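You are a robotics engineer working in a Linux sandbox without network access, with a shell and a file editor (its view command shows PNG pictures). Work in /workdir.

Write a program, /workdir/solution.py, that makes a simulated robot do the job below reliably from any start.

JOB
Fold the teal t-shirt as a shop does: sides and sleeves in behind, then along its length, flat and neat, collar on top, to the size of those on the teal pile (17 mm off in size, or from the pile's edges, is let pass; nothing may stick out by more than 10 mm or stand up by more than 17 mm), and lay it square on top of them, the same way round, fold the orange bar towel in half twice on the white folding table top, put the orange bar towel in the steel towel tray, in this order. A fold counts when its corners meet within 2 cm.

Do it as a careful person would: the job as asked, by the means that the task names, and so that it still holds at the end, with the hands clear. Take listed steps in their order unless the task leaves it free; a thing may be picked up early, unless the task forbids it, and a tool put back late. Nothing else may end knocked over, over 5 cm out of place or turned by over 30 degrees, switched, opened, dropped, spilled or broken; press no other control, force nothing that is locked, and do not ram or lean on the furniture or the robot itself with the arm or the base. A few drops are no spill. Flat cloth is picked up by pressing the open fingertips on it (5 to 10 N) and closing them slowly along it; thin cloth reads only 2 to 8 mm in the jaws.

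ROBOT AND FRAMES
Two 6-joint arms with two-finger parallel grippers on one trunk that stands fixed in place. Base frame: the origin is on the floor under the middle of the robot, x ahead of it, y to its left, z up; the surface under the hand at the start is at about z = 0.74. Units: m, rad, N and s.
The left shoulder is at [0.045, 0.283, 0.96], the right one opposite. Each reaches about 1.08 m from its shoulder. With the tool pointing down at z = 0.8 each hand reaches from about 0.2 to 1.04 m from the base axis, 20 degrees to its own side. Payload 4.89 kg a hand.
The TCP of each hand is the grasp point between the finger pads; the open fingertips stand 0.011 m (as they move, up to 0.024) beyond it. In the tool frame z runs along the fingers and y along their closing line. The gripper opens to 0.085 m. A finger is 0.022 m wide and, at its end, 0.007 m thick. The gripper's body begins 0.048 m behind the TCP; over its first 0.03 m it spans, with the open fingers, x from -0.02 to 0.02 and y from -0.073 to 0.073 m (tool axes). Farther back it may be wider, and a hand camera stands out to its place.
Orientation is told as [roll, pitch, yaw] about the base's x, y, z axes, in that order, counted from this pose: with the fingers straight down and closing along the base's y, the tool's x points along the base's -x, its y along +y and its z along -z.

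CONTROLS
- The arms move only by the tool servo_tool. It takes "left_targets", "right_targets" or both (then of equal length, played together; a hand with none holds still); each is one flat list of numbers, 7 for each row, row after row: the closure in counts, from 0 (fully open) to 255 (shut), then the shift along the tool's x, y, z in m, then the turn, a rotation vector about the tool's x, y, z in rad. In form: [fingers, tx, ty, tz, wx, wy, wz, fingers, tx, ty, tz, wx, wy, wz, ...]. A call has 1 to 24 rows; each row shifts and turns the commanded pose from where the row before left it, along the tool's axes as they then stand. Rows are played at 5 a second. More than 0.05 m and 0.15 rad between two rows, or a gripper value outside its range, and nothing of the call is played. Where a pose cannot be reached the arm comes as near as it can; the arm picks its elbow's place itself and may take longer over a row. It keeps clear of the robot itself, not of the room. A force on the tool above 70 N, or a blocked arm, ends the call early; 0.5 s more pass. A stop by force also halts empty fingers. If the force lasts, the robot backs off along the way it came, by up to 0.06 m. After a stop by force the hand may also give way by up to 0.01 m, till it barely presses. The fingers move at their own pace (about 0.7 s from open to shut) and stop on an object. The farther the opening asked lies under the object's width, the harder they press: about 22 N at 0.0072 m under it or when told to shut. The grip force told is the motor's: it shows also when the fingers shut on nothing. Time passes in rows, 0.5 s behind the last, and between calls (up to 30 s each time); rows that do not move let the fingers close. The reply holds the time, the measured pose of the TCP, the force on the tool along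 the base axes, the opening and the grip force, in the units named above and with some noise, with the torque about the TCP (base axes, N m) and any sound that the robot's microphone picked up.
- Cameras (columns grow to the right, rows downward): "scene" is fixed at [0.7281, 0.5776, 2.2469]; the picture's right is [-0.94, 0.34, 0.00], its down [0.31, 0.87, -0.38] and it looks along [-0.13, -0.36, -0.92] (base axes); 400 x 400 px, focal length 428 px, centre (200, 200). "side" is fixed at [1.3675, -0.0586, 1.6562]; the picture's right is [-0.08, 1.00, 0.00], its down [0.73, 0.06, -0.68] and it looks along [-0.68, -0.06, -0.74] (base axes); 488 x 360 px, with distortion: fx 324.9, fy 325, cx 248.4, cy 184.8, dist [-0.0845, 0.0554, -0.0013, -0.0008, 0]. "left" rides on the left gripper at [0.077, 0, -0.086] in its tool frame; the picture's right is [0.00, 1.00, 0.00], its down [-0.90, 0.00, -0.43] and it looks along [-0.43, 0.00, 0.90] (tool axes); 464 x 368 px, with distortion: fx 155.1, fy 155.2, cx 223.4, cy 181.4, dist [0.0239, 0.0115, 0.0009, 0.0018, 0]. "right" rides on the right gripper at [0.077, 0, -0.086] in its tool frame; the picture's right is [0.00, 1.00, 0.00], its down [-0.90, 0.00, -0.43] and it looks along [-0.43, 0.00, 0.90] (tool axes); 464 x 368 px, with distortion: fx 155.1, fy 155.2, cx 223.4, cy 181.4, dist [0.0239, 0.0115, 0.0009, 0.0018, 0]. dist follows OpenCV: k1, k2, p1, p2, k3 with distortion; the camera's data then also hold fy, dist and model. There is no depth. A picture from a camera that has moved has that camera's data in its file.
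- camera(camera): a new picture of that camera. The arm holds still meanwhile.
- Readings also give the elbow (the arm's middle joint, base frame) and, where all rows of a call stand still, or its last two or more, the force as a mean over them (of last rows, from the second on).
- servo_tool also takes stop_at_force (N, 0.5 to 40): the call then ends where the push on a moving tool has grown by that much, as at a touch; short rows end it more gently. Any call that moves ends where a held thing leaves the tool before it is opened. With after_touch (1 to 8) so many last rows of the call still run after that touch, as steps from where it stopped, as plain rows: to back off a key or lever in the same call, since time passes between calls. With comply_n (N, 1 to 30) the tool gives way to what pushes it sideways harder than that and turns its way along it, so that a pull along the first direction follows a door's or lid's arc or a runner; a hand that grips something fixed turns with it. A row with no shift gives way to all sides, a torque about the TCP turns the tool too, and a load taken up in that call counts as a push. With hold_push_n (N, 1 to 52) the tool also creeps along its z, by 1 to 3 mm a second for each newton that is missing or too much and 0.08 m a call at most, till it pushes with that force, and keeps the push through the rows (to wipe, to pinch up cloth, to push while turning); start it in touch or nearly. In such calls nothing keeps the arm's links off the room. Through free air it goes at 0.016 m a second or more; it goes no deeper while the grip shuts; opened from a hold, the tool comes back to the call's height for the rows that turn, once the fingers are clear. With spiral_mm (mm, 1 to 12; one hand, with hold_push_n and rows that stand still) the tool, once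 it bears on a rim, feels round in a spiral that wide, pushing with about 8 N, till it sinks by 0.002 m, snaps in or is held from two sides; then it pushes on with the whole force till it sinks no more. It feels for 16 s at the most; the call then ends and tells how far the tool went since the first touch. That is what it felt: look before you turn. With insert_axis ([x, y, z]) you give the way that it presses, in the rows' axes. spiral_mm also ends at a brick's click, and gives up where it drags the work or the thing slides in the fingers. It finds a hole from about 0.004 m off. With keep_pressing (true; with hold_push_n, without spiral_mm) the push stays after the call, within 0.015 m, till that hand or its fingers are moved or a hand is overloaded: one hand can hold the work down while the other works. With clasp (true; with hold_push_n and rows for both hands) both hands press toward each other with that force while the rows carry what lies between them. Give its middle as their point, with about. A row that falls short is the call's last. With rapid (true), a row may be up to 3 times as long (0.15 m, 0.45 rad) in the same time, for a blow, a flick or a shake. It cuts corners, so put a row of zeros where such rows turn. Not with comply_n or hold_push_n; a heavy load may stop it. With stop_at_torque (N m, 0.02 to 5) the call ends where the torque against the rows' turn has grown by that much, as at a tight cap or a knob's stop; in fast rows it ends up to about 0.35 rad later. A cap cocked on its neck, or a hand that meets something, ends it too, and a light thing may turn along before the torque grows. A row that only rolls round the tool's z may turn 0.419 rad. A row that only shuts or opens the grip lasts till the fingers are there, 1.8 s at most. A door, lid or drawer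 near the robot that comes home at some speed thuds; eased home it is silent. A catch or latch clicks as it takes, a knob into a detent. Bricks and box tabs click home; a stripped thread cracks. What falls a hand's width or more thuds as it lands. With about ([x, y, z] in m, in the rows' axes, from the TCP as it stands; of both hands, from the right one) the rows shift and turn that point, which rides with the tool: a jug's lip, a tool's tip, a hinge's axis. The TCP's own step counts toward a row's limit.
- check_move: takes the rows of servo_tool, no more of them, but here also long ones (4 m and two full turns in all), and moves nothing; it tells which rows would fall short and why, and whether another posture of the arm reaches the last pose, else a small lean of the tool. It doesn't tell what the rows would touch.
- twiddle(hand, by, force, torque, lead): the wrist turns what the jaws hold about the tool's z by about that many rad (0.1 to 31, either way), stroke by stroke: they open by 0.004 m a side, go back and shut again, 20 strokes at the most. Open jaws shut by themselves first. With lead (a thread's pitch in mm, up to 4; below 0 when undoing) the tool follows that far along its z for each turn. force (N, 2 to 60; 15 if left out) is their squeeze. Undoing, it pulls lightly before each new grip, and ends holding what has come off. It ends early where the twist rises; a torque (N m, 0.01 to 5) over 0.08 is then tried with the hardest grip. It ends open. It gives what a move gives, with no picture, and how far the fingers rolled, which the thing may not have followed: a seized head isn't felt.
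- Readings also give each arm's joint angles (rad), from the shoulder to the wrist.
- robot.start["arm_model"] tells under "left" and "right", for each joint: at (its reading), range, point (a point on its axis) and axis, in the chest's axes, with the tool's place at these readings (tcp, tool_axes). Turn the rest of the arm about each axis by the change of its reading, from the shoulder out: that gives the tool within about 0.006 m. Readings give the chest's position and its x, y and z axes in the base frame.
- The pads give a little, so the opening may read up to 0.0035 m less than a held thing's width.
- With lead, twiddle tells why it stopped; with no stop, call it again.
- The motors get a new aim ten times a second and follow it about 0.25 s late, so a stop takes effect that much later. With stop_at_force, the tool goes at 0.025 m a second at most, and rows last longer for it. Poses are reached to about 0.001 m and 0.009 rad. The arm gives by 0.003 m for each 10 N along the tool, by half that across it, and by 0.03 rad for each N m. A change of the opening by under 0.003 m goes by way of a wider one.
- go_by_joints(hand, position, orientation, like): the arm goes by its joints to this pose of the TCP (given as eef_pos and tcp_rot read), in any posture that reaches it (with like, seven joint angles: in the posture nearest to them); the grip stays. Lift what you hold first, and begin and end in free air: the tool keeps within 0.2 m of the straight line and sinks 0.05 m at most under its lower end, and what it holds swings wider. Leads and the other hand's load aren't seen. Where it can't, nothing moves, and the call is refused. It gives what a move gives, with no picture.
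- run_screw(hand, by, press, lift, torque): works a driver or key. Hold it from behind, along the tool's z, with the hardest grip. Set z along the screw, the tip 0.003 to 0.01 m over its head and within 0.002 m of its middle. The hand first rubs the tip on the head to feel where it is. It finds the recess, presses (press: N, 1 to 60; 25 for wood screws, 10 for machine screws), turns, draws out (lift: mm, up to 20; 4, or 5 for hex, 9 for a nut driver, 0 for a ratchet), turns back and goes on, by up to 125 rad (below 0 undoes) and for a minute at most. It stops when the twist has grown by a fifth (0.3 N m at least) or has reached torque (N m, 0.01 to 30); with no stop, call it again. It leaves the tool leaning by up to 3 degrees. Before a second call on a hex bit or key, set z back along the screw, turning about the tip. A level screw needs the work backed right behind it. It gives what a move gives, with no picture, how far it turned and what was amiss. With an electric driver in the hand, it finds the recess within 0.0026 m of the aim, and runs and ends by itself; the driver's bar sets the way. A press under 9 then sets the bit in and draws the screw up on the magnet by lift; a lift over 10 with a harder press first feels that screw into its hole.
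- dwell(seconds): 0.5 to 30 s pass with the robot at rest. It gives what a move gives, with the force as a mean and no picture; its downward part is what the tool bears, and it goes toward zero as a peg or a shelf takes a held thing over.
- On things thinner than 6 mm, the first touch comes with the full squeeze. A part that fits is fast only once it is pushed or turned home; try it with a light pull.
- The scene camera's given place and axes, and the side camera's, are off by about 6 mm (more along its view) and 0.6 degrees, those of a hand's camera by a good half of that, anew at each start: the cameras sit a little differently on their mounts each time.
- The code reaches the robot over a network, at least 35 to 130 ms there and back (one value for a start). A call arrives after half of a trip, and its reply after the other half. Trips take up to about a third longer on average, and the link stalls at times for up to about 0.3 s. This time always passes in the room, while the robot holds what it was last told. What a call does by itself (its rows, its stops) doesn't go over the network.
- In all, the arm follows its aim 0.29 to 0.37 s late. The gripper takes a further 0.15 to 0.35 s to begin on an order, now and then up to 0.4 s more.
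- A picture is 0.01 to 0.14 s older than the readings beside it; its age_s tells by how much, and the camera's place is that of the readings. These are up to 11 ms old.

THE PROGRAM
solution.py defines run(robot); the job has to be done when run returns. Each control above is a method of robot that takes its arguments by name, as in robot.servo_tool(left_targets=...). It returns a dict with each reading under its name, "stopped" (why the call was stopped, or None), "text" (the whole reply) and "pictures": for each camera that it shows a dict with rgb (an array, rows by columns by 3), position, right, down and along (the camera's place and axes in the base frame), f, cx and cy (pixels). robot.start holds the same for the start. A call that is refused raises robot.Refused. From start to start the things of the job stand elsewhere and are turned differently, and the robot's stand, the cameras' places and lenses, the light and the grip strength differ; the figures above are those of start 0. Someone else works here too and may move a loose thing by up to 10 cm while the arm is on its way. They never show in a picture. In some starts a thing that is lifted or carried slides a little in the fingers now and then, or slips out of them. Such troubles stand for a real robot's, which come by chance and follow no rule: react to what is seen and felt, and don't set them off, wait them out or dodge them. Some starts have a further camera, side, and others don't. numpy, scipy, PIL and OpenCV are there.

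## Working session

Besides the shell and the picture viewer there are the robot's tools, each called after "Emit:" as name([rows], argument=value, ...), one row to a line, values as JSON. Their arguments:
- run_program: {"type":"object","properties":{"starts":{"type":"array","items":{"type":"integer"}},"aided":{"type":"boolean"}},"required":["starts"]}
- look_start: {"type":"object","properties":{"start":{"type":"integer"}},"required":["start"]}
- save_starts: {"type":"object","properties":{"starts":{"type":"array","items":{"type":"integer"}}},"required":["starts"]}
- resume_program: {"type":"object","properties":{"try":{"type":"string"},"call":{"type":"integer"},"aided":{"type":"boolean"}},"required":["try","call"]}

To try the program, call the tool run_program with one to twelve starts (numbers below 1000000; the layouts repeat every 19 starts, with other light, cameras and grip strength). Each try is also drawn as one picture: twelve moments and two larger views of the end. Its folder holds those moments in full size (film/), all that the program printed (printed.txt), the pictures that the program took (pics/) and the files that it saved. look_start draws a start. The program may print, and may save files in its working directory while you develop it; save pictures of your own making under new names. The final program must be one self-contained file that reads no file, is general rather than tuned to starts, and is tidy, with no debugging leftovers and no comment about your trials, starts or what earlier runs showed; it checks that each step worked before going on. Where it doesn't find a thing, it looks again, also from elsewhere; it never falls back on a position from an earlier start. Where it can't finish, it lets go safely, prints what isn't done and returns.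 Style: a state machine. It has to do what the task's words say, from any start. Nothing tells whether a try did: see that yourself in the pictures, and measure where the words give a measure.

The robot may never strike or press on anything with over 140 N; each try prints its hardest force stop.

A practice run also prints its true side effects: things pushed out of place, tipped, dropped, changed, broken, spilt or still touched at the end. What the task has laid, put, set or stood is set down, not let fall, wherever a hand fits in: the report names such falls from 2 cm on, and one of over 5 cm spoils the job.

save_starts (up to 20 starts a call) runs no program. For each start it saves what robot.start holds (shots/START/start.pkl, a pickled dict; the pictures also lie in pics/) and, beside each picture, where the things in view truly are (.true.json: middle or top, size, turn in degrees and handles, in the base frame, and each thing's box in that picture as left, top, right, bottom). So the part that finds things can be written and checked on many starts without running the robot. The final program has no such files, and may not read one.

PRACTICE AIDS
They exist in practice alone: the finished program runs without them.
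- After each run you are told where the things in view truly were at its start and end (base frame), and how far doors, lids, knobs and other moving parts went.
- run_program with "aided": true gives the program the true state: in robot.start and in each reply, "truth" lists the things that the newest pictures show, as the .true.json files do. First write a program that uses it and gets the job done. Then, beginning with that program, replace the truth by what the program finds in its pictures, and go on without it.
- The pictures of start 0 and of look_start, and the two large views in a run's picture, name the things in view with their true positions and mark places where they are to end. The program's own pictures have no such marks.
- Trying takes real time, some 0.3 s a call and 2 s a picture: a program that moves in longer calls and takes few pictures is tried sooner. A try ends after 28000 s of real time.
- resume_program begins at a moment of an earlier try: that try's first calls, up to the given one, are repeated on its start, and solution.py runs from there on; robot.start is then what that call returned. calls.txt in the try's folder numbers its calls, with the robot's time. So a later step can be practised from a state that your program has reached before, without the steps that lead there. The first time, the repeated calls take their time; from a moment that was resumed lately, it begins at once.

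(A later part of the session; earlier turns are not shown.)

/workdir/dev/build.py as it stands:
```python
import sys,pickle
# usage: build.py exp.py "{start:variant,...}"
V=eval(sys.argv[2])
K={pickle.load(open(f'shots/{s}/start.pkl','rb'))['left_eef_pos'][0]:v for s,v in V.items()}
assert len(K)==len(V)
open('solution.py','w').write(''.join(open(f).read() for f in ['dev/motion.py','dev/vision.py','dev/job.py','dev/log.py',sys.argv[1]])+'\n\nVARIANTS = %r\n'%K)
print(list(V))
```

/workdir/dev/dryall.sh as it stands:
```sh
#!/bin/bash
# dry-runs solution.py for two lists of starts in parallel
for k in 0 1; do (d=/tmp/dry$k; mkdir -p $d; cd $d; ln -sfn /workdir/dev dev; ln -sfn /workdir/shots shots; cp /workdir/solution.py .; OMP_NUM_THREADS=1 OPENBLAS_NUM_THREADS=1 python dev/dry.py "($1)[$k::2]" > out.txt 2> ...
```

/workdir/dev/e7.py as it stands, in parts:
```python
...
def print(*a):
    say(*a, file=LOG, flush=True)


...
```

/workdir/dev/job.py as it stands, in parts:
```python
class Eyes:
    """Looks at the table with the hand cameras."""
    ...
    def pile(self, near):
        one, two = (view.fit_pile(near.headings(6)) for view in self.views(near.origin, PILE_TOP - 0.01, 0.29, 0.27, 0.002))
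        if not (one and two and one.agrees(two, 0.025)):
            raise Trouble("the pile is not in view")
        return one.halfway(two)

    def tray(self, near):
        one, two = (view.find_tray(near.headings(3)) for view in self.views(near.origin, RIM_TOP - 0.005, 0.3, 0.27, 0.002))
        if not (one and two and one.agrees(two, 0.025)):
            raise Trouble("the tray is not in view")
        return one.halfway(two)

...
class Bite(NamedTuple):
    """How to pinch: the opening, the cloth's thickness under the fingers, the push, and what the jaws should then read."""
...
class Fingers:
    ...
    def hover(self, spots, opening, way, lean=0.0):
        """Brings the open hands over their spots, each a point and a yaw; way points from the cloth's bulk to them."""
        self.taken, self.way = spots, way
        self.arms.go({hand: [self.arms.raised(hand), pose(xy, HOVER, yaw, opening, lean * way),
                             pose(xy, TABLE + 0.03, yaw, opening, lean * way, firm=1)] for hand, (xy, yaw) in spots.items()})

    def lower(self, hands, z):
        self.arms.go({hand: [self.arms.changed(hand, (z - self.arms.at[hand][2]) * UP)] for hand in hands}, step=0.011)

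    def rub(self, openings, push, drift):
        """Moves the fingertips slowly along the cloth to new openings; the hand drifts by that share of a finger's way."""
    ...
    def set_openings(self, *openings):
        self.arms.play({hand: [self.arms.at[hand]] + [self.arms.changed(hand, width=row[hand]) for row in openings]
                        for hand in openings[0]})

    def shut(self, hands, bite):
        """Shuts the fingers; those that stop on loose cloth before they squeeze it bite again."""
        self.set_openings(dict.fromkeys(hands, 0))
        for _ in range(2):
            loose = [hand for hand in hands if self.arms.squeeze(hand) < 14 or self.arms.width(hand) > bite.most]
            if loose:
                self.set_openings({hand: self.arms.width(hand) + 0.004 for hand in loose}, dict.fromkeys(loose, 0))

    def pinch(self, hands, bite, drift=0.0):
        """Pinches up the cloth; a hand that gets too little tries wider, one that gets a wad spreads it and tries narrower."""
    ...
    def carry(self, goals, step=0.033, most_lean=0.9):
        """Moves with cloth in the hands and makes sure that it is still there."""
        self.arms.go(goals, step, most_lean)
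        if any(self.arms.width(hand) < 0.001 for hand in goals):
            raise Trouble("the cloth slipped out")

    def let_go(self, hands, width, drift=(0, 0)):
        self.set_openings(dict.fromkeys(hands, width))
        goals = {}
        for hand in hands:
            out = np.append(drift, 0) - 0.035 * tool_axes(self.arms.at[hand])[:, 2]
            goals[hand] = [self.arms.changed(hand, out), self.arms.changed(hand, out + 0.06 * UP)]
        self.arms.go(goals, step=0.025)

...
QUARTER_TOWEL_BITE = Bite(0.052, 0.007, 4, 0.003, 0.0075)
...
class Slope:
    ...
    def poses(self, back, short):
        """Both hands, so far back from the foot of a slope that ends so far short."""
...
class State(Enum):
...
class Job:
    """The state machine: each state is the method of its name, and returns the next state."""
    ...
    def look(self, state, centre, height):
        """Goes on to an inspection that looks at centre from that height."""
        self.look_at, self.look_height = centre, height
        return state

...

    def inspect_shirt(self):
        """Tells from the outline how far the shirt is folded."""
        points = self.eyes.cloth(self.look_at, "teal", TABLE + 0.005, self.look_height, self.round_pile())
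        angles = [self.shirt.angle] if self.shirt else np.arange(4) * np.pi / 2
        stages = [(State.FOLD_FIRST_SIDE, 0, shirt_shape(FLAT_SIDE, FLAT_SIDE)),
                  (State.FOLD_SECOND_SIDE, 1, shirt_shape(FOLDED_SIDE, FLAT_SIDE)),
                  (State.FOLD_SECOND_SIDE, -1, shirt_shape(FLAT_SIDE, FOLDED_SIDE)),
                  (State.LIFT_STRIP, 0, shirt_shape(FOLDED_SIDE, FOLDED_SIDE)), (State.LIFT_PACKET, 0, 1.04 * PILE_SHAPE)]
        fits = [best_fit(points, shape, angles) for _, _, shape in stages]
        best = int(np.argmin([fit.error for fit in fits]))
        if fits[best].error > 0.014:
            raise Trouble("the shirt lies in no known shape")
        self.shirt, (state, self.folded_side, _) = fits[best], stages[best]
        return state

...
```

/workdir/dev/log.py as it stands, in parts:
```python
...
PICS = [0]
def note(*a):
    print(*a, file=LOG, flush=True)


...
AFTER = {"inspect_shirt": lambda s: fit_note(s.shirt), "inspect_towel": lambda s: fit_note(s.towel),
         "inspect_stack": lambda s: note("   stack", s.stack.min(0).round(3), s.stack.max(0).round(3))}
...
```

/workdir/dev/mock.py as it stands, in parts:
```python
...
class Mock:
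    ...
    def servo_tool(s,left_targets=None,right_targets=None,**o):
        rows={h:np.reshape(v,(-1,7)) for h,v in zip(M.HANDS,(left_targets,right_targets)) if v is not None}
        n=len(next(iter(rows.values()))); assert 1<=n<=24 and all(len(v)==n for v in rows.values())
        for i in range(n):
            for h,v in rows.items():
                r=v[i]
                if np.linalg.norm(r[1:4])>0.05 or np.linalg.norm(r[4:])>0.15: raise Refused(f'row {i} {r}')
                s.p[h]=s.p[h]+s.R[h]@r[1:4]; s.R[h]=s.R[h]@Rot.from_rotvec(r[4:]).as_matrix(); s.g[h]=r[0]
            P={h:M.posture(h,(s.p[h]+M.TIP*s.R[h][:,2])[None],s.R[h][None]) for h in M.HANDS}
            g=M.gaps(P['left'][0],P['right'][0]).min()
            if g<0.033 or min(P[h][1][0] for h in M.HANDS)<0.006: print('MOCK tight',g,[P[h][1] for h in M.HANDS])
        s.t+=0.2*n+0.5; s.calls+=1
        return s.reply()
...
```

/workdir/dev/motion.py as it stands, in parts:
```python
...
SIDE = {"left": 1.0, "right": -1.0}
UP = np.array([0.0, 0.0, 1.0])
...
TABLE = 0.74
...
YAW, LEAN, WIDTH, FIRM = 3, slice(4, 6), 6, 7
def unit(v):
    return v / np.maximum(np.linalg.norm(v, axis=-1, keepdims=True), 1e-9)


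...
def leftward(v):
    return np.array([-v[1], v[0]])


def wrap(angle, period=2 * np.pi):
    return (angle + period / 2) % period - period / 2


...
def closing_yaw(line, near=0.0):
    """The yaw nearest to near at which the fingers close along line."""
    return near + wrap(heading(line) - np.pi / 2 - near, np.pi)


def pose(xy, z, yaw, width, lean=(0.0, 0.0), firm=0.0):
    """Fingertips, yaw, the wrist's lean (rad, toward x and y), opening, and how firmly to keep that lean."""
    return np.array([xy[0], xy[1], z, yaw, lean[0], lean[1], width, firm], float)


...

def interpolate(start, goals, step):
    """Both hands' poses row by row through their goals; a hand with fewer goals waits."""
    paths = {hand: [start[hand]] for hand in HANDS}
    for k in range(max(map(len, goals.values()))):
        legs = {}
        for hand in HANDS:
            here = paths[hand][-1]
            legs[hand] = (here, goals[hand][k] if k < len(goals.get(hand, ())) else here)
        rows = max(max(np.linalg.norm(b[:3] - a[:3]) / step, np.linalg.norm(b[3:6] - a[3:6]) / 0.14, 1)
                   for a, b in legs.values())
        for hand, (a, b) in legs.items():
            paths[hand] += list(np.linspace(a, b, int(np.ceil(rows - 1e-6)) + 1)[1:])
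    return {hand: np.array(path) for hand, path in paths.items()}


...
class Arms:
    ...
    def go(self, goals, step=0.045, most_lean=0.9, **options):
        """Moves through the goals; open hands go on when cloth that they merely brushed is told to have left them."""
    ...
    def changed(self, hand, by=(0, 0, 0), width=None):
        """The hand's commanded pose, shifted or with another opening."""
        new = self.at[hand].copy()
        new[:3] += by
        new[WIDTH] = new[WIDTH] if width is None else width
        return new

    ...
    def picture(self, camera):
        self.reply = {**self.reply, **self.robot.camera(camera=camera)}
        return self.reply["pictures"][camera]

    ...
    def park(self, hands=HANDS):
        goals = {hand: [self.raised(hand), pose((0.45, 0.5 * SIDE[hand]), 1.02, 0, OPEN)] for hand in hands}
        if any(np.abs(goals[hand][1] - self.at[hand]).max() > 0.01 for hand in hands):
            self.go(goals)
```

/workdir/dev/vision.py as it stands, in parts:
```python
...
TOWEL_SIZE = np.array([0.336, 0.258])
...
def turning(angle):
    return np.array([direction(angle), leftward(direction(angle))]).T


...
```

```bash
cd /workdir && cat > dev/x4.py <<'E'


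ROUND = [0]


def snap(self, hand):
    self.arms.picture(hand); note("   grippics", PICS[0] - 1)


def dump_shirt(self):
    hand = self.near
    view = self.eyes.last_view
    xy = self.look_at
    self.fingers.hover({hand: (xy, 0.0)}, 0.05, np.array([1.0, 0]))
    self.fingers.pinch([hand], Bite(0.05, 0.002, 6, 0.001, 0.03))
    to = self.pile.origin + 0.06 * unit(self.pile.origin - self.tray.origin)
    self.arms.go({hand: [pose(xy, 1.1, 0, 0), pose(to, 1.1, 0, 0), pose(to, 0.9, 0, 0)]})
    self.fingers.let_go([hand], 0.03)
    self.shirt_laid = self.towel_begun = True
    return self.look(State.INSPECT_TOWEL, self.towel_at, 0.38)


def lower_finger_pose(edge, way, yaw, s, z, lean, width):
    """pose whose lower (outer) finger's pad tip is at s, z"""
    return pose(edge + way * (s - width / 2 * np.cos(lean)), TABLE + z + width / 2 * np.sin(lean), yaw, width, lean * way, firm=1)


def x_lift(self):
    hand, far, towel, A, F = self.near, self.far, self.towel, self.arms, self.fingers
    method = V["m"][ROUND[0]]; note("  METHOD", method); kind, p = method[0], method[1:]
    self.crease = way = towel.along * np.sign(towel.along @ self.crease)
    edge = towel.origin + way * (TOWEL_SIZE[0] / 4 + 0.002)
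    yaw = closing_yaw(way, SIDE[hand] * np.pi / 2)
    any_bite = lambda opening: Bite(opening, 0.007, 4, 0.001, 0.03)
    self.carry_lean = 0
    if kind in ("narrow", "deepen"):
        opening, inner = p[:2]
        spots = {hand: (edge + way * (opening / 2 - inner), yaw)}
        F.hover(spots, opening, way, 0.1)
        F.lower([hand], TABLE + 0.007); F.rub({hand: 0.016}, 4, -way); snap(self, hand)
        F.shut([hand], QUARTER_TOWEL_BITE); snap(self, hand)
        if kind == "deepen":
            deeper, lean = p[2:]
            A.go({hand: [lower_finger_pose(edge, way, yaw, -0.016, 0.015, 0.3, 0), lower_finger_pose(edge, way, yaw, -0.014, 0.02, lean, 0)]}, 0.02)
            A.go({hand: [lower_finger_pose(edge, way, yaw, -0.014, 0.02, lean, w) for w in (0.01, 0.02, 0.02, 0.02, 0.02)]}); snap(self, hand)
            s, z = -0.014 - deeper * np.sin(lean), 0.02 - deeper * np.cos(lean)
            A.go({hand: [lower_finger_pose(edge, way, yaw, s, z, lean, 0.02)]}, 0.005)
            A.go({hand: [lower_finger_pose(edge, way, yaw, s, z, lean, w) for w in (0.014, 0.01, 0.008)]})
            F.shut([hand], QUARTER_TOWEL_BITE); snap(self, hand)
    elif kind == "pleat":
        opening, inside, self.carry_lean = p
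        yaw = closing_yaw(leftward(way), 0)
        spots = {hand: (edge - way * inside, yaw)}
        F.hover(spots, opening, way)
        F.lower([hand], TABLE + 0.007); F.rub({hand: 0.016}, 4, 0 * way); snap(self, hand)
        F.shut([hand], any_bite(opening)); snap(self, hand)
    elif kind == "under":
        deep, lean = p
        A.park()
        side = towel.across * np.sign(towel.across[1]) * SIDE[far]
        fyaw = closing_yaw(way, -SIDE[far] * np.pi / 2); yaw = closing_yaw(way, -SIDE[hand] * np.pi / 2)
        fspot = edge + side * 0.054
        F.hover({far: (fspot + way * (0.02 - 0.029), fyaw)}, 0.04, way, 0.1)
        F.lower([far], TABLE + 0.007); F.rub({far: 0.016}, 4, -way); F.shut([far], QUARTER_TOWEL_BITE)
        A.go({far: [pose(fspot - 0.02 * way + 0.004 * side, TABLE + 0.04, fyaw, 0, 0.3 * way + 0.35 * side)]}, 0.02)
        mid = edge - 0.004 * side
        at = lambda s, z, w: lower_finger_pose(mid, way, yaw, s, z, lean, w)
        high = at(0.025, 0.12, 0.04); high[FIRM] = 0
        A.go({hand: [high, at(0.025, 0.03, 0.04), at(0.02, 0.008, 0.04)]}); snap(self, hand)
        A.go({hand: [at(-deep, 0.008, 0.04)]}, 0.01); snap(self, hand)
        A.go({far: [A.changed(far, 0.008 * np.append(way, 0) - 0.018 * UP)]}, 0.01)
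        F.let_go([far], 0.02, 0.01 * way); A.park([far])
        A.go({hand: [at(-deep, 0.008, w) for w in (0.03, 0.022, 0.014, 0.01, 0.008)]})
        F.shut([hand], QUARTER_TOWEL_BITE); snap(self, hand)
    F.taken, F.way = {hand: (edge - 0.014 * way, yaw)}, way
    c = self.carry_lean
    F.carry({hand: [pose(edge - s * way, TABLE + z, yaw, 0, k * c * way) for s, z, k in ((0.032, 0.045, 0.6), (0.052, 0.08, 1), (0.092, 0.19, 1))]}, 0.025)
    snap(self, hand)
    return State.LAY_TOWEL


def x_lay(self):
    hand, A, F = self.near, self.arms, self.fingers
    yaw, way, c = F.taken[hand][1], self.crease, self.carry_lean
    ROUND[0] += 1
    last = ROUND[0] == len(V["m"])
    if last:
        turn = wrap(self.tray.angle - self.towel.angle, np.pi)
        if abs(yaw + turn) > 2.3:
            turn -= np.pi * np.sign(turn)
        origin = self.tray.origin
    else:
        turn, origin = 0, np.array([0.58, 0.035 * SIDE[self.far]])
        F.carry({hand: [A.at[hand] + pose((-0.05, 0.25 * SIDE[hand]), 0, -0.8 * np.sign(yaw), 0)]})
    way = turning(turn) @ way
    path = [(-0.14, 0.19, 1), (-0.14, 0.145, 1), (-0.08, 0.135, 1), (0.03, 0.04, 1), (0.06, 0.025, 0.5)]
    F.carry({hand: [pose(origin + s * way, TABLE + z, yaw + turn, 0, k * c * way) for s, z, k in path]}, 0.025)
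    if V["m"][ROUND[0] - 1][0] == "pleat":
        A.go({hand: [pose(origin + 0.07 * way, TABLE + 0.007 + 0.003 * last, yaw + turn, 0, firm=1)]}, 0.011)
        F.set_openings({hand: 0.016}); F.rub({hand: 0.05}, 2, 0 * way)
        F.let_go([hand], 0.05)
    else:
        F.let_go([hand], 0.035)
    self.crease, self.towel_laid = way, last
    return State.INSPECT_TRAY if last else self.look(State.INSPECT_TOWEL, origin, 0.25)


def prepare():
    Eyes.last_view = None
    Job.inspect_shirt, Job.lift_towel, Job.lay_towel = dump_shirt, x_lift, x_lay
    del AFTER["inspect_shirt"]
E
python dev/build.py dev/x4.py "{**{s:{'m':[('narrow',0.04,0.029),('narrow',0.036,0.025),('narrow',0.044,0.033)]} for s in (25,13,19)}, **{s:{'m':[('pleat',0.04,0.012,0.6),('pleat',0.05,0.012,0.6),('pleat',0.04,0.012,0.3)]} for s in (24,14,32)}, **{s:{'m':[('deepen',0.04,0.029,0.012,0.7),('deepen',0.036,0.025,0.014,0.8),('deepen',0.04,0.029,0.012,0.7)]} for s in (7,36,35)}, **{s:{'m':[('under',0.03,0.7),('under',0.035,0.7),('under',0.03,0.7)]} for s in (22,34,16)}}"
sed -e "s/if name=='LIFT_TOWEL'.*/if name=='INSPECT_SHIRT': s.shirt=P((5,5),0)/" -e "s/if name=='LAY_TOWEL'.*/if name=='LAY_TOWEL': s.towel=s.tray if job.towel_laid else P(job.look_at,0.1)/" dev/dry.py > dev/dry4.py; sed 's/dry.py/dry4.py/' dev/dryall.sh > dev/dryall4.sh; chmod +x dev/dryall4.sh; dev/dryall4.sh "[25,13,19,24,14,32,7,36,35,22,34,16]"
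```

```text
[25, 13, 19, 24, 14, 32, 7, 36, 35, 22, 34, 16]
MOCK tight 0.026675638609201607 [array([0.17950305]), array([0.28893876])]
MOCK tight 0.023261160085394847 [array([0.19925886]), array([0.28893876])]
MOCK tight 0.02609290493629536 [array([0.22245578]), array([0.28893876])]
MOCK tight 0.032212344769934606 [array([0.2541287]), array([0.28893876])]
MOCK tight 0.03182640205797703 [array([0.25441761]), array([0.28893876])]
MOCK tight 0.03182640205797703 [array([0.25441761]), array([0.28893876])]
LIFT_TOWEL: a move is out of reach
MOCK tight 0.03182640205797703 [array([0.25441761]), array([0.28893876])]
RECOVER: a move is out of reach
MOCK tight 0.03224718970189794 [array([0.25523811]), array([0.26519921])]
MOCK tight 0.032876065283713646 [array([0.26047333]), array([0.18649167])]
LIFT_TOWEL: a move is out of reach
RECOVER: a move is out of reach
MOCK tight 0.01849405915412777 [array([0.2640497]), array([0.10895663])]
MOCK tight 0.018196770444653215 [array([0.29349838]), array([0.11429665])]
LIFT_TOWEL: a move is out of reach
MOCK tight 0.009790618532701696 [array([0.28108368]), array([0.12734573])]
Not done: the shirt is not folded and on the pile; the towel is not in the tray
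START 25 calls 73 sim 198 cpu 12
MOCK tight 0.026679418560626986 [array([0.17949773]), array([0.28893135])]
MOCK tight 0.023264759611642885 [array([0.19925375]), array([0.28893135])]
MOCK tight 0.0260956417817014 [array([0.22245086]), array([0.28893135])]
MOCK tight 0.032222380426978114 [array([0.25412371]), array([0.28893135])]
MOCK tight 0.031836442107486276 [array([0.2544126]), array([0.28893135])]
MOCK tight 0.031836442107486276 [array([0.2544126]), array([0.28893135])]
LIFT_TOWEL: a move is out of reach
MOCK tight 0.031836442107486276 [array([0.2544126]), array([0.28893135])]
RECOVER: a move is out of reach
MOCK tight 0.03224927719844915 [array([0.2552327]), array([0.26519388])]
MOCK tight 0.03287570742159299 [array([0.26046751]), array([0.18649061])]
LIFT_TOWEL: a move is out of reach
RECOVER: a move is out of reach
MOCK tight 0.018494489577002466 [array([0.26405151]), array([0.10895425])]
MOCK tight 0.018199089971579412 [array([0.29350014]), array([0.11429441])]
LIFT_TOWEL: a move is out of reach
MOCK tight 0.00981031882884418 [array([0.28108507]), array([0.1273469])]
Not done: the shirt is not folded and on the pile; the towel is not in the tray
START 19 calls 73 sim 198 cpu 13
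LIFT_TOWEL: a move is out of reach
LIFT_TOWEL: a move is out of reach
LIFT_TOWEL: a move is out of reach
LIFT_TOWEL: a move is out of reach
LIFT_TOWEL: a move is out of reach
Not done: the shirt is not folded and on the pile; the towel is not in the tray
START 14 calls 99 sim 263 cpu 18
MOCK tight 0.03284309974382483 [array([0.27290214]), array([0.23781479])]
MOCK tight 0.031359857522927574 [array([0.27290214]), array([0.23924598])]
MOCK tight 0.029203760596283802 [array([0.27290214]), array([0.24130548])]
MOCK tight 0.02772996762812658 [array([0.27290214]), array([0.2427392])]
MOCK tight 0.027393858370063674 [array([0.27290214]), array([0.24305348])]
MOCK tight 0.027393858370063674 [array([0.27290214]), array([0.24305348])]
LIFT_TOWEL: a move is out of reach
LIFT_TOWEL: a move is out of reach
LAY_TOWEL: row 6 [2.55000e+02 5.28700e-03 1.91740e-02 1.36970e-02 1.61140e-02 1.17272e-01
 9.53000e-02]
MOCK tight 0.020488858948130417 [array([0.20440276]), array([0.28842506])]
MOCK tight 0.019943979550812545 [array([0.20440276]), array([0.2778812])]
MOCK tight 0.0055666309244376926 [array([0.20440276]), array([0.24938324])]
MOCK tight -0.0002875318380519097 [array([0.20440276]), array([0.22416272])]
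MOCK tight -0.011217577441911823 [array([0.20440276]), array([0.20328864])]
MOCK tight -0.031806919630910535 [array([0.20440276]), array([0.18752879])]
MOCK tight -0.0526738822535415 [array([0.20440276]), array([0.17684832])]
MOCK tight -0.05265402743433437 [array([0.20440276]), array([0.17063493])]
MOCK tight -0.05755756965577185 [array([0.20440276]), array([0.16510699])]
MOCK tight -0.06208399182360162 [array([0.20440276]), array([0.15834449])]
MOCK tight -0.06889899478376262 [array([0.20440276]), array([0.14944368])]
MOCK tight -0.06895141598506782 [array([0.20440276]), array([0.14560381])]
MOCK tight -0.06807856411636007 [array([0.20440276]), array([0.14755337])]
MOCK tight -0.08105763442565321 [array([0.20440276]), array([0.15502251])]
MOCK tight -0.06938951236434163 [array([0.20440276]), array([0.16738483])]
MOCK tight -0.058165441503115756 [array([0.20440276]), array([0.18403287])]
MOCK tight -0.058165441503115756 [array([0.20440276]), array([0.18403287])]
MOCK tight -0.06461194093004444 [array([0.20440276]), array([0.18062112])]
MOCK tight -0.07068772086552345 [array([0.20440276]), array([0.17673739])]
MOCK tight -0.07126188667628722 [array([0.20440276]), array([0.16708722])]
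MOCK tight -0.07826996072599639 [array([0.20440276]), array([0.15696446])]
MOCK tight -0.08204015443679331 [array([0.20440276]), array([0.14639088])]
MOCK tight -0.07964839766386195 [array([0.20440276]), array([0.14297368])]
MOCK tight -0.04689897086530059 [array([0.22955969]), array([0.1612979])]
MOCK tight -0.02729445672718839 [array([0.25343658]), array([0.17742502])]
MOCK tight 0.0043094347630450135 [array([0.27589326]), array([0.1912736])]
MOCK tight 0.4621668267869526 [array([0.15849225]), array([-0.00959602])]
MOCK tight 0.46144656594728456 [array([0.13717462]), array([-0.03038462])]
MOCK tight 0.45799954459800224 [array([0.13762238]), array([-0.04066224])]
MOCK tight 0.4556065042298983 [array([0.13583861]), array([-0.05264025])]
MOCK tight 0.45430308401694003 [array([0.13183463]), array([-0.06626147])]
MOCK tight 0.4535432917872288 [array([0.12563587]), array([-0.08146456])]
MOCK tight 0.392759189249293 [array([0.11728164]), array([-0.09818499])]
MOCK tight 0.3194904330586239 [array([0.10682466]), array([-0.11635601])]
MOCK tight 0.252287856015196 [array([0.09433019]), array([-0.13590949])]
MOCK tight 0.252287856015196 [array([0.09433019]), array([-0.13590949])]
MOCK tight 0.2899620954253236 [array([0.12367216]), array([-0.10428449])]
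MOCK tight 0.3297322373242204 [array([0.15243867]), array([-0.07297298])]
MOCK tight 0.367002271434818 [array([0.1805662]), array([-0.04200508])]
MOCK tight 0.4069927902573507 [array([0.20798433]), array([-0.0114132])]
MOCK tight 0.024718597871568545 [array([0.20334377]), array([0.17970841])]
MOCK tight -0.013322278456100463 [array([0.20334377]), array([0.1664277])]
MOCK tight -0.01396231470069531 [array([0.20334377]), array([0.15150213])]
MOCK tight -0.016281512305529513 [array([0.20334377]), array([0.13542528])]
MOCK tight -0.006043256621352477 [array([0.20334377]), array([0.11901923])]
MOCK tight -0.021734252641350302 [array([0.20334377]), array([0.10359627])]
MOCK tight -0.026736610605250746 [array([0.20334377]), array([0.09094642])]
MOCK tight -0.05206932226422702 [array([0.20334377]), array([0.08224129])]
MOCK tight -0.05963721600482011 [array([0.20334377]), array([0.09317461])]
MOCK tight -0.05977910739602138 [array([0.20334377]), array([0.10395677])]
MOCK tight -0.05261084470294565 [array([0.20334377]), array([0.10329486])]
MOCK tight -0.05271844053617296 [array([0.20334377]), array([0.10636814])]
MOCK tight -0.050031331973041465 [array([0.20334377]), array([0.10937076])]
MOCK tight -0.047327811929559434 [array([0.20334377]), array([0.11230178])]
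MOCK tight -0.047327811929559434 [array([0.20334377]), array([0.11230178])]
MOCK tight -0.04753810883330557 [array([0.20334377]), array([0.11211571])]
MOCK tight -0.047327811929559434 [array([0.20334377]), array([0.11230178])]
MOCK tight -0.04824691933285244 [array([0.20334377]), array([0.11114585])]
MOCK tight -0.048744353334048196 [array([0.20334377]), array([0.11036094])]
MOCK tight -0.04965800841436135 [array([0.20334377]), array([0.10919914])]
MOCK tight -0.05015219873502792 [array([0.20334377]), array([0.10841079])]
MOCK tight -0.05106043742026476 [array([0.20334377]), array([0.10724317])]
MOCK tight -0.051551407034284694 [array([0.20334377]), array([0.1064514])]
MOCK tight -0.051758422769990584 [array([0.20334377]), array([0.10626173])]
MOCK tight -0.051758422769990584 [array([0.20334377]), array([0.10626173])]
MOCK tight -0.035910251003843 [array([0.20334377]), array([0.12261806])]
MOCK tight -0.021309596751760532 [array([0.20334377]), array([0.13289632])]
MOCK tight -0.008690194151244689 [array([0.20334377]), array([0.14430355])]
MOCK tight 0.0140827607018457 [array([0.20334377]), array([0.16544427])]
MOCK tight 0.03149709046297299 [array([0.20334377]), array([0.18486563])]
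MOCK tight 0.025983634326686718 [array([0.20334377]), array([0.17723954])]
MOCK tight 0.003465683420394279 [array([0.20334377]), array([0.1595113])]
MOCK tight -0.020311040873699417 [array([0.20334377]), array([0.1463247])]
MOCK tight -0.04132294578188448 [array([0.20334377]), array([0.13656149])]
MOCK tight -0.04679342495653482 [array([0.20334377]), array([0.12886605])]
MOCK tight -0.037594620886077304 [array([0.20334377]), array([0.13142435])]
MOCK tight -0.02817883201317443 [array([0.20334377]), array([0.13589798])]
MOCK tight -0.017920852132589486 [array([0.20334377]), array([0.14103138])]
MOCK tight -0.0244945746135194 [array([0.20334377]), array([0.15072387])]
MOCK tight -0.02968529827939801 [array([0.20334377]), array([0.16617774])]
MOCK tight -0.03169584104133843 [array([0.20334377]), array([0.1752616])]
MOCK tight -0.03103950967908342 [array([0.20334377]), array([0.18357376])]
MOCK tight -0.03682236089158876 [array([0.20334377]), array([0.18717228])]
MOCK tight -0.04776566921762876 [array([0.20334377]), array([0.19024868])]
MOCK tight -0.05966631847017111 [array([0.20334377]), array([0.21851469])]
MOCK tight -0.04686860448268505 [array([0.20334377]), array([0.24644125])]
MOCK tight -0.020654275754637814 [array([0.20334377]), array([0.27397877])]
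MOCK tight -0.018863133315392654 [array([0.20334377]), array([0.29593242])]
MOCK tight 0.007981583502614017 [array([0.20334377]), array([0.26936396])]
MOCK tight 0.16954665166550484 [array([0.20334377]), array([-0.0190942])]
MOCK tight 0.16829487861660833 [array([0.20334377]), array([-0.06092642])]
MOCK tight 0.16895559267426316 [array([0.20334377]), array([-0.0999402])]
MOCK tight 0.17329052702630202 [array([0.20334377]), array([-0.08591765])]
MOCK tight 0.17945881839926633 [array([0.20334377]), array([-0.07040499])]
MOCK tight 0.1721808839998026 [array([0.20334377]), array([-0.04490171])]
MOCK tight 0.16000195864741135 [array([0.20334377]), array([-0.01339417])]
MOCK tight 0.026189673432950235 [array([0.20334377]), array([0.14482837])]
MOCK tight 0.0065367056281316685 [array([0.20334377]), array([0.14750692])]
MOCK tight -0.005447456845683131 [array([0.20334377]), array([0.15440162])]
MOCK tight -0.005447456845683131 [array([0.20334377]), array([0.15440162])]
MOCK tight -0.005307665249821493 [array([0.20334377]), array([0.15680371])]
MOCK tight 0.00020264666311371055 [array([0.20334377]), array([0.15904561])]
MOCK tight 0.0065589529070015015 [array([0.20334377]), array([0.15637127])]
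MOCK tight -0.000356827282531523 [array([0.20334377]), array([0.15340168])]
MOCK tight -0.016524188169931103 [array([0.20334377]), array([0.15004639])]
MOCK tight -0.02531796945750567 [array([0.20334377]), array([0.14816097])]
MOCK tight -0.02646346430359429 [array([0.20334377]), array([0.16605741])]
MOCK tight -0.009133294603892166 [array([0.20334377]), array([0.18242408])]
MOCK tight -0.0156302525658259 [array([0.20334377]), array([0.19724257])]
MOCK tight 0.008845193227595773 [array([0.20334377]), array([0.21050312])]
MOCK tight 0.029529912109123726 [array([0.20334377]), array([0.22220708])]
LIFT_TOWEL: a move is out of reach
MOCK tight 0.4462412436409551 [array([0.17987589]), array([-0.00054785])]
MOCK tight 0.369229530601735 [array([0.17109486]), array([-0.01859627])]
MOCK tight 0.2959275353810139 [array([0.16009783]), array([-0.0381606])]
MOCK tight 0.22917029285283155 [array([0.14695355]), array([-0.05916042])]
MOCK tight 0.22917029285283155 [array([0.14695355]), array([-0.05916042])]
MOCK tight 0.26742116608067834 [array([0.17222993]), array([-0.03013264])]
MOCK tight 0.3079699158489483 [array([0.19685161]), array([-0.0014068])]
MOCK tight 0.022347526645131146 [array([0.20597839]), array([0.20931818])]
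MOCK tight 0.010576229085960561 [array([0.20597839]), array([0.19442794])]
MOCK tight -0.03275497617833157 [array([0.20597839]), array([0.17863472])]
MOCK tight -0.030438775701094028 [array([0.20597839]), array([0.16248406])]
MOCK tight -0.050008171173914706 [array([0.20597839]), array([0.14664293])]
MOCK tight -0.06491106857060493 [array([0.20597839]), array([0.13185228])]
MOCK tight -0.06867971762063513 [array([0.20597839]), array([0.11872706])]
MOCK tight -0.048238095153625184 [array([0.20597839]), array([0.12656097])]
MOCK tight -0.04993366476758147 [array([0.20597839]), array([0.13434736])]
MOCK tight -0.03755757437187987 [array([0.20597839]), array([0.13165468])]
MOCK tight -0.03478505248346097 [array([0.20597839]), array([0.13422037])]
MOCK tight -0.031226117172474904 [array([0.20597839]), array([0.13670789])]
MOCK tight -0.02683389151473678 [array([0.20597839]), array([0.13911634])]
MOCK tight -0.02683389151473678 [array([0.20597839]), array([0.13911634])]
MOCK tight -0.02700488601786156 [array([0.20597839]), array([0.13892468])]
MOCK tight -0.02683389151473678 [array([0.20597839]), array([0.13911634])]
MOCK tight -0.027961259302854678 [array([0.20597839]), array([0.13780051])]
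MOCK tight -0.02870337369080014 [array([0.20597839]), array([0.13686734])]
MOCK tight -0.029661143996757268 [array([0.20597839]), array([0.1355429])]
MOCK tight -0.03027512057784329 [array([0.20597839]), array([0.13460414])]
MOCK tight -0.03102398697188345 [array([0.20597839]), array([0.13327116])]
MOCK tight -0.031482129363758604 [array([0.20597839]), array([0.13232687])]
MOCK tight -0.031557330281060524 [array([0.20597839]), array([0.13213073])]
MOCK tight -0.031557330281060524 [array([0.20597839]), array([0.13213073])]
MOCK tight -0.024437340768758 [array([0.20597839]), array([0.13929057])]
MOCK tight -0.015630967974724765 [array([0.20597839]), array([0.1455637])]
MOCK tight 0.006847548660337981 [array([0.20597839]), array([0.1663403])]
MOCK tight 0.02686242398571905 [array([0.20597839]), array([0.18516234])]
MOCK tight 0.02329804375746413 [array([0.20597839]), array([0.18132496])]
MOCK tight 0.014209873653800074 [array([0.20597839]), array([0.1736672])]
MOCK tight 0.004469713672000768 [array([0.20597839]), array([0.16538897])]
MOCK tight -0.012761974987966839 [array([0.20597839]), array([0.15412948])]
MOCK tight -0.03925092394792971 [array([0.20597839]), array([0.14828108])]
MOCK tight -0.038557980915482265 [array([0.20597839]), array([0.14490756])]
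MOCK tight -0.023034355004343463 [array([0.20597839]), array([0.15778407])]
MOCK tight -0.003973854459307195 [array([0.20597839]), array([0.17125062])]
MOCK tight 0.0166650298949435 [array([0.20597839]), array([0.18976747])]
MOCK tight 0.02383020669444983 [array([0.20597839]), array([0.20206215])]
MOCK tight 0.027407884110679133 [array([0.20597839]), array([0.2129881])]
MOCK tight 0.12944248162790253 [array([0.20597839]), array([-0.00651959])]
MOCK tight 0.14380234986982057 [array([0.20597839]), array([-0.04959252])]
MOCK tight 0.15819607746431572 [array([0.20597839]), array([-0.08975227])]
MOCK tight 0.16293948818001971 [array([0.20597839]), array([-0.08661265])]
MOCK tight 0.1660303865800581 [array([0.20597839]), array([-0.07323474])]
MOCK tight 0.16730328472985387 [array([0.20597839]), array([-0.06098875])]
MOCK tight 0.1677930446805719 [array([0.20597839]), array([-0.04963453])]
MOCK tight 0.16892836187998564 [array([0.20597839]), array([-0.03897906])]
MOCK tight 0.17066209652949607 [array([0.20597839]), array([-0.02887061])]
MOCK tight 0.17295545294428463 [array([0.20597839]), array([-0.01918609])]
MOCK tight 0.17577511261581721 [array([0.20597839]), array([-0.00982911])]
MOCK tight 0.17909264360884083 [array([0.20597839]), array([-0.00072292])]
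INSPECT_TRAY: the tray is not in view
Not done: the shirt is not folded and on the pile; the towel is not in the tray
START 7 calls 140 sim 345 cpu 23
Traceback (most recent call last):
  File "/tmp/dry0/dev/dry4.py", line 44, in <module>
    m=Mock(n); t=time.process_time(); G['run'](m); print('START',n,'calls',m.calls,'sim %.0f cpu %.0f'%(m.t,time.process_time()-t))
                                      ~~~~~~~~^^^
  File "solution.py", line 1147, in run
    job.work()
    ~~~~~~~~^^
  File "solution.py", line 781, in work
    state = getattr(self, state.name.lower())()
  File "solution.py", line 1085, in wrapped
    out = real(self, *a, **k)
  File "solution.py", line 1178, in x_lift
    method = V["m"][ROUND[0]]; note("  METHOD", method); kind, p = method[0], method[1:]
             ~~~~~~^^^^^^^^^^
IndexError: list index out of range
MOCK tight 0.03299451862745388 [array([0.15807568]), array([0.2889366])]
MOCK tight 0.026732865421346216 [array([0.1794669]), array([0.2889366])]
MOCK tight 0.023381309698864566 [array([0.19927616]), array([0.2889366])]
MOCK tight 0.02620598278675272 [array([0.22249028]), array([0.2889366])]
MOCK tight 0.0322427270886186 [array([0.25415326]), array([0.2889366])]
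MOCK tight 0.031856676211018065 [array([0.25444206]), array([0.2889366])]
MOCK tight 0.031856676211018065 [array([0.25444206]), array([0.2889366])]
LIFT_TOWEL: a move is out of reach
MOCK tight 0.031856676211018065 [array([0.25444206]), array([0.2889366])]
RECOVER: a move is out of reach
MOCK tight 0.03227626570504888 [array([0.25525758]), array([0.26524359])]
MOCK tight 0.032879176464987364 [array([0.26046654]), array([0.18663036])]
LIFT_TOWEL: a move is out of reach
RECOVER: a move is out of reach
MOCK tight 0.01847394681533113 [array([0.26398964]), array([0.10931745])]
MOCK tight 0.01817707038678205 [array([0.29348379]), array([0.11473844])]
LIFT_TOWEL: a move is out of reach
MOCK tight 0.00979279879588276 [array([0.28109588]), array([0.12735217])]
Not done: the shirt is not folded and on the pile; the towel is not in the tray
START 13 calls 73 sim 198 cpu 12
LIFT_TOWEL: a move is out of reach
LIFT_TOWEL: a move is out of reach
LIFT_TOWEL: a move is out of reach
Not done: the shirt is not folded and on the pile
START 24 calls 131 sim 335 cpu 19
Traceback (most recent call last):
  File "/tmp/dry1/dev/dry4.py", line 44, in <module>
    m=Mock(n); t=time.process_time(); G['run'](m); print('START',n,'calls',m.calls,'sim %.0f cpu %.0f'%(m.t,time.process_time()-t))
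                                      ~~~~~~~~^^^
  File "solution.py", line 1147, in run
    job.work()
    ~~~~~~~~^^
  File "solution.py", line 781, in work
    state = getattr(self, state.name.lower())()
  File "solution.py", line 1085, in wrapped
    out = real(self, *a, **k)
  File "solution.py", line 1178, in x_lift
    method = V["m"][ROUND[0]]; note("  METHOD", method); kind, p = method[0], method[1:]
             ~~~~~~^^^^^^^^^^
IndexError: list index out of range
```

```bash
cd /workdir && python - <<'E'
s=open('dev/motion.py').read()
s=s.replace("""        rows = max(max(np.linalg.norm(b[:3] - a[:3]) / step, np.linalg.norm(b[3:6] - a[3:6]) / 0.14, 1)
                   for a, b in legs.values())
""","""        rows = max(max(np.linalg.norm(b[:3] - a[:3]) / step, most_turn(a, b) / 0.145, 1) for a, b in legs.values())
""")
s=s.replace('''def interpolate(start''','''def most_turn(a, b):
    """An upper bound on the angle through which the tool turns between two poses."""
    return np.linalg.norm(b[3:6] - a[3:6]) * np.sqrt(1 + max(np.linalg.norm(a[LEAN]), np.linalg.norm(b[LEAN])) / 2)


def interpolate(start''')
open('dev/motion.py','w').write(s)
s=open('dev/x4.py').read()
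s=s.replace("""    self.carry_lean = 0
""","""    self.carry_lean = 0; A.park([far])
""").replace("    view = self.eyes.last_view\n","    ROUND[0] = 0\n").replace("    Eyes.last_view = None\n","")
open('dev/x4.py','w').write(s)
s=open('dev/mock.py').read()
s=s.replace("print('MOCK tight',g,[P[h][1] for h in M.HANDS])","s.tight=getattr(s,'tight',0)+1; s.tight<3 and print('MOCK tight',s.calls,g,[P[h][1] for h in M.HANDS])")
open('dev/mock.py','w').write(s)
E
cat > dev/v4.txt <<'E'
{**{s:{'m':[('narrow',0.04,0.029),('narrow',0.036,0.025),('narrow',0.044,0.033)]} for s in (25,13,19)}, **{s:{'m':[('pleat',0.04,0.012,0.6),('pleat',0.05,0.012,0.6),('pleat',0.04,0.012,0.3)]} for s in (24,14,32)}, **{s:{'m':[('deepen',0.04,0.029,0.012,0.7),('deepen',0.036,0.025,0.014,0.8),('deepen',0.04,0.029,0.012,0.7)]} for s in (7,36,35)}, **{s:{'m':[('under',0.03,0.7),('under',0.035,0.7),('under',0.03,0.7)]} for s in (22,34,16)}}
E
python dev/build.py dev/x4.py "$(cat dev/v4.txt)"; dev/dryall4.sh "[25,13,19,24,14,32,7,36,35,22,34,16]" | cut -c1-150 | head -70
```

```text
[25, 13, 19, 24, 14, 32, 7, 36, 35, 22, 34, 16]
Not done: the shirt is not folded and on the pile
START 25 calls 87 sim 229 cpu 15
Not done: the shirt is not folded and on the pile
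START 19 calls 87 sim 229 cpu 14
Not done: the shirt is not folded and on the pile
START 14 calls 96 sim 244 cpu 14
Not done: the shirt is not folded and on the pile
START 7 calls 102 sim 248 cpu 15
Not done: the shirt is not folded and on the pile
START 35 calls 102 sim 252 cpu 14
Not done: the shirt is not folded and on the pile
START 34 calls 114 sim 282 cpu 15
Not done: the shirt is not folded and on the pile
START 13 calls 87 sim 229 cpu 15
Not done: the shirt is not folded and on the pile
START 24 calls 97 sim 244 cpu 14
Not done: the shirt is not folded and on the pile
START 32 calls 96 sim 243 cpu 14
Not done: the shirt is not folded and on the pile
START 36 calls 102 sim 252 cpu 15
Not done: the shirt is not folded and on the pile
START 22 calls 114 sim 279 cpu 15
Not done: the shirt is not folded and on the pile
START 16 calls 114 sim 281 cpu 15
```

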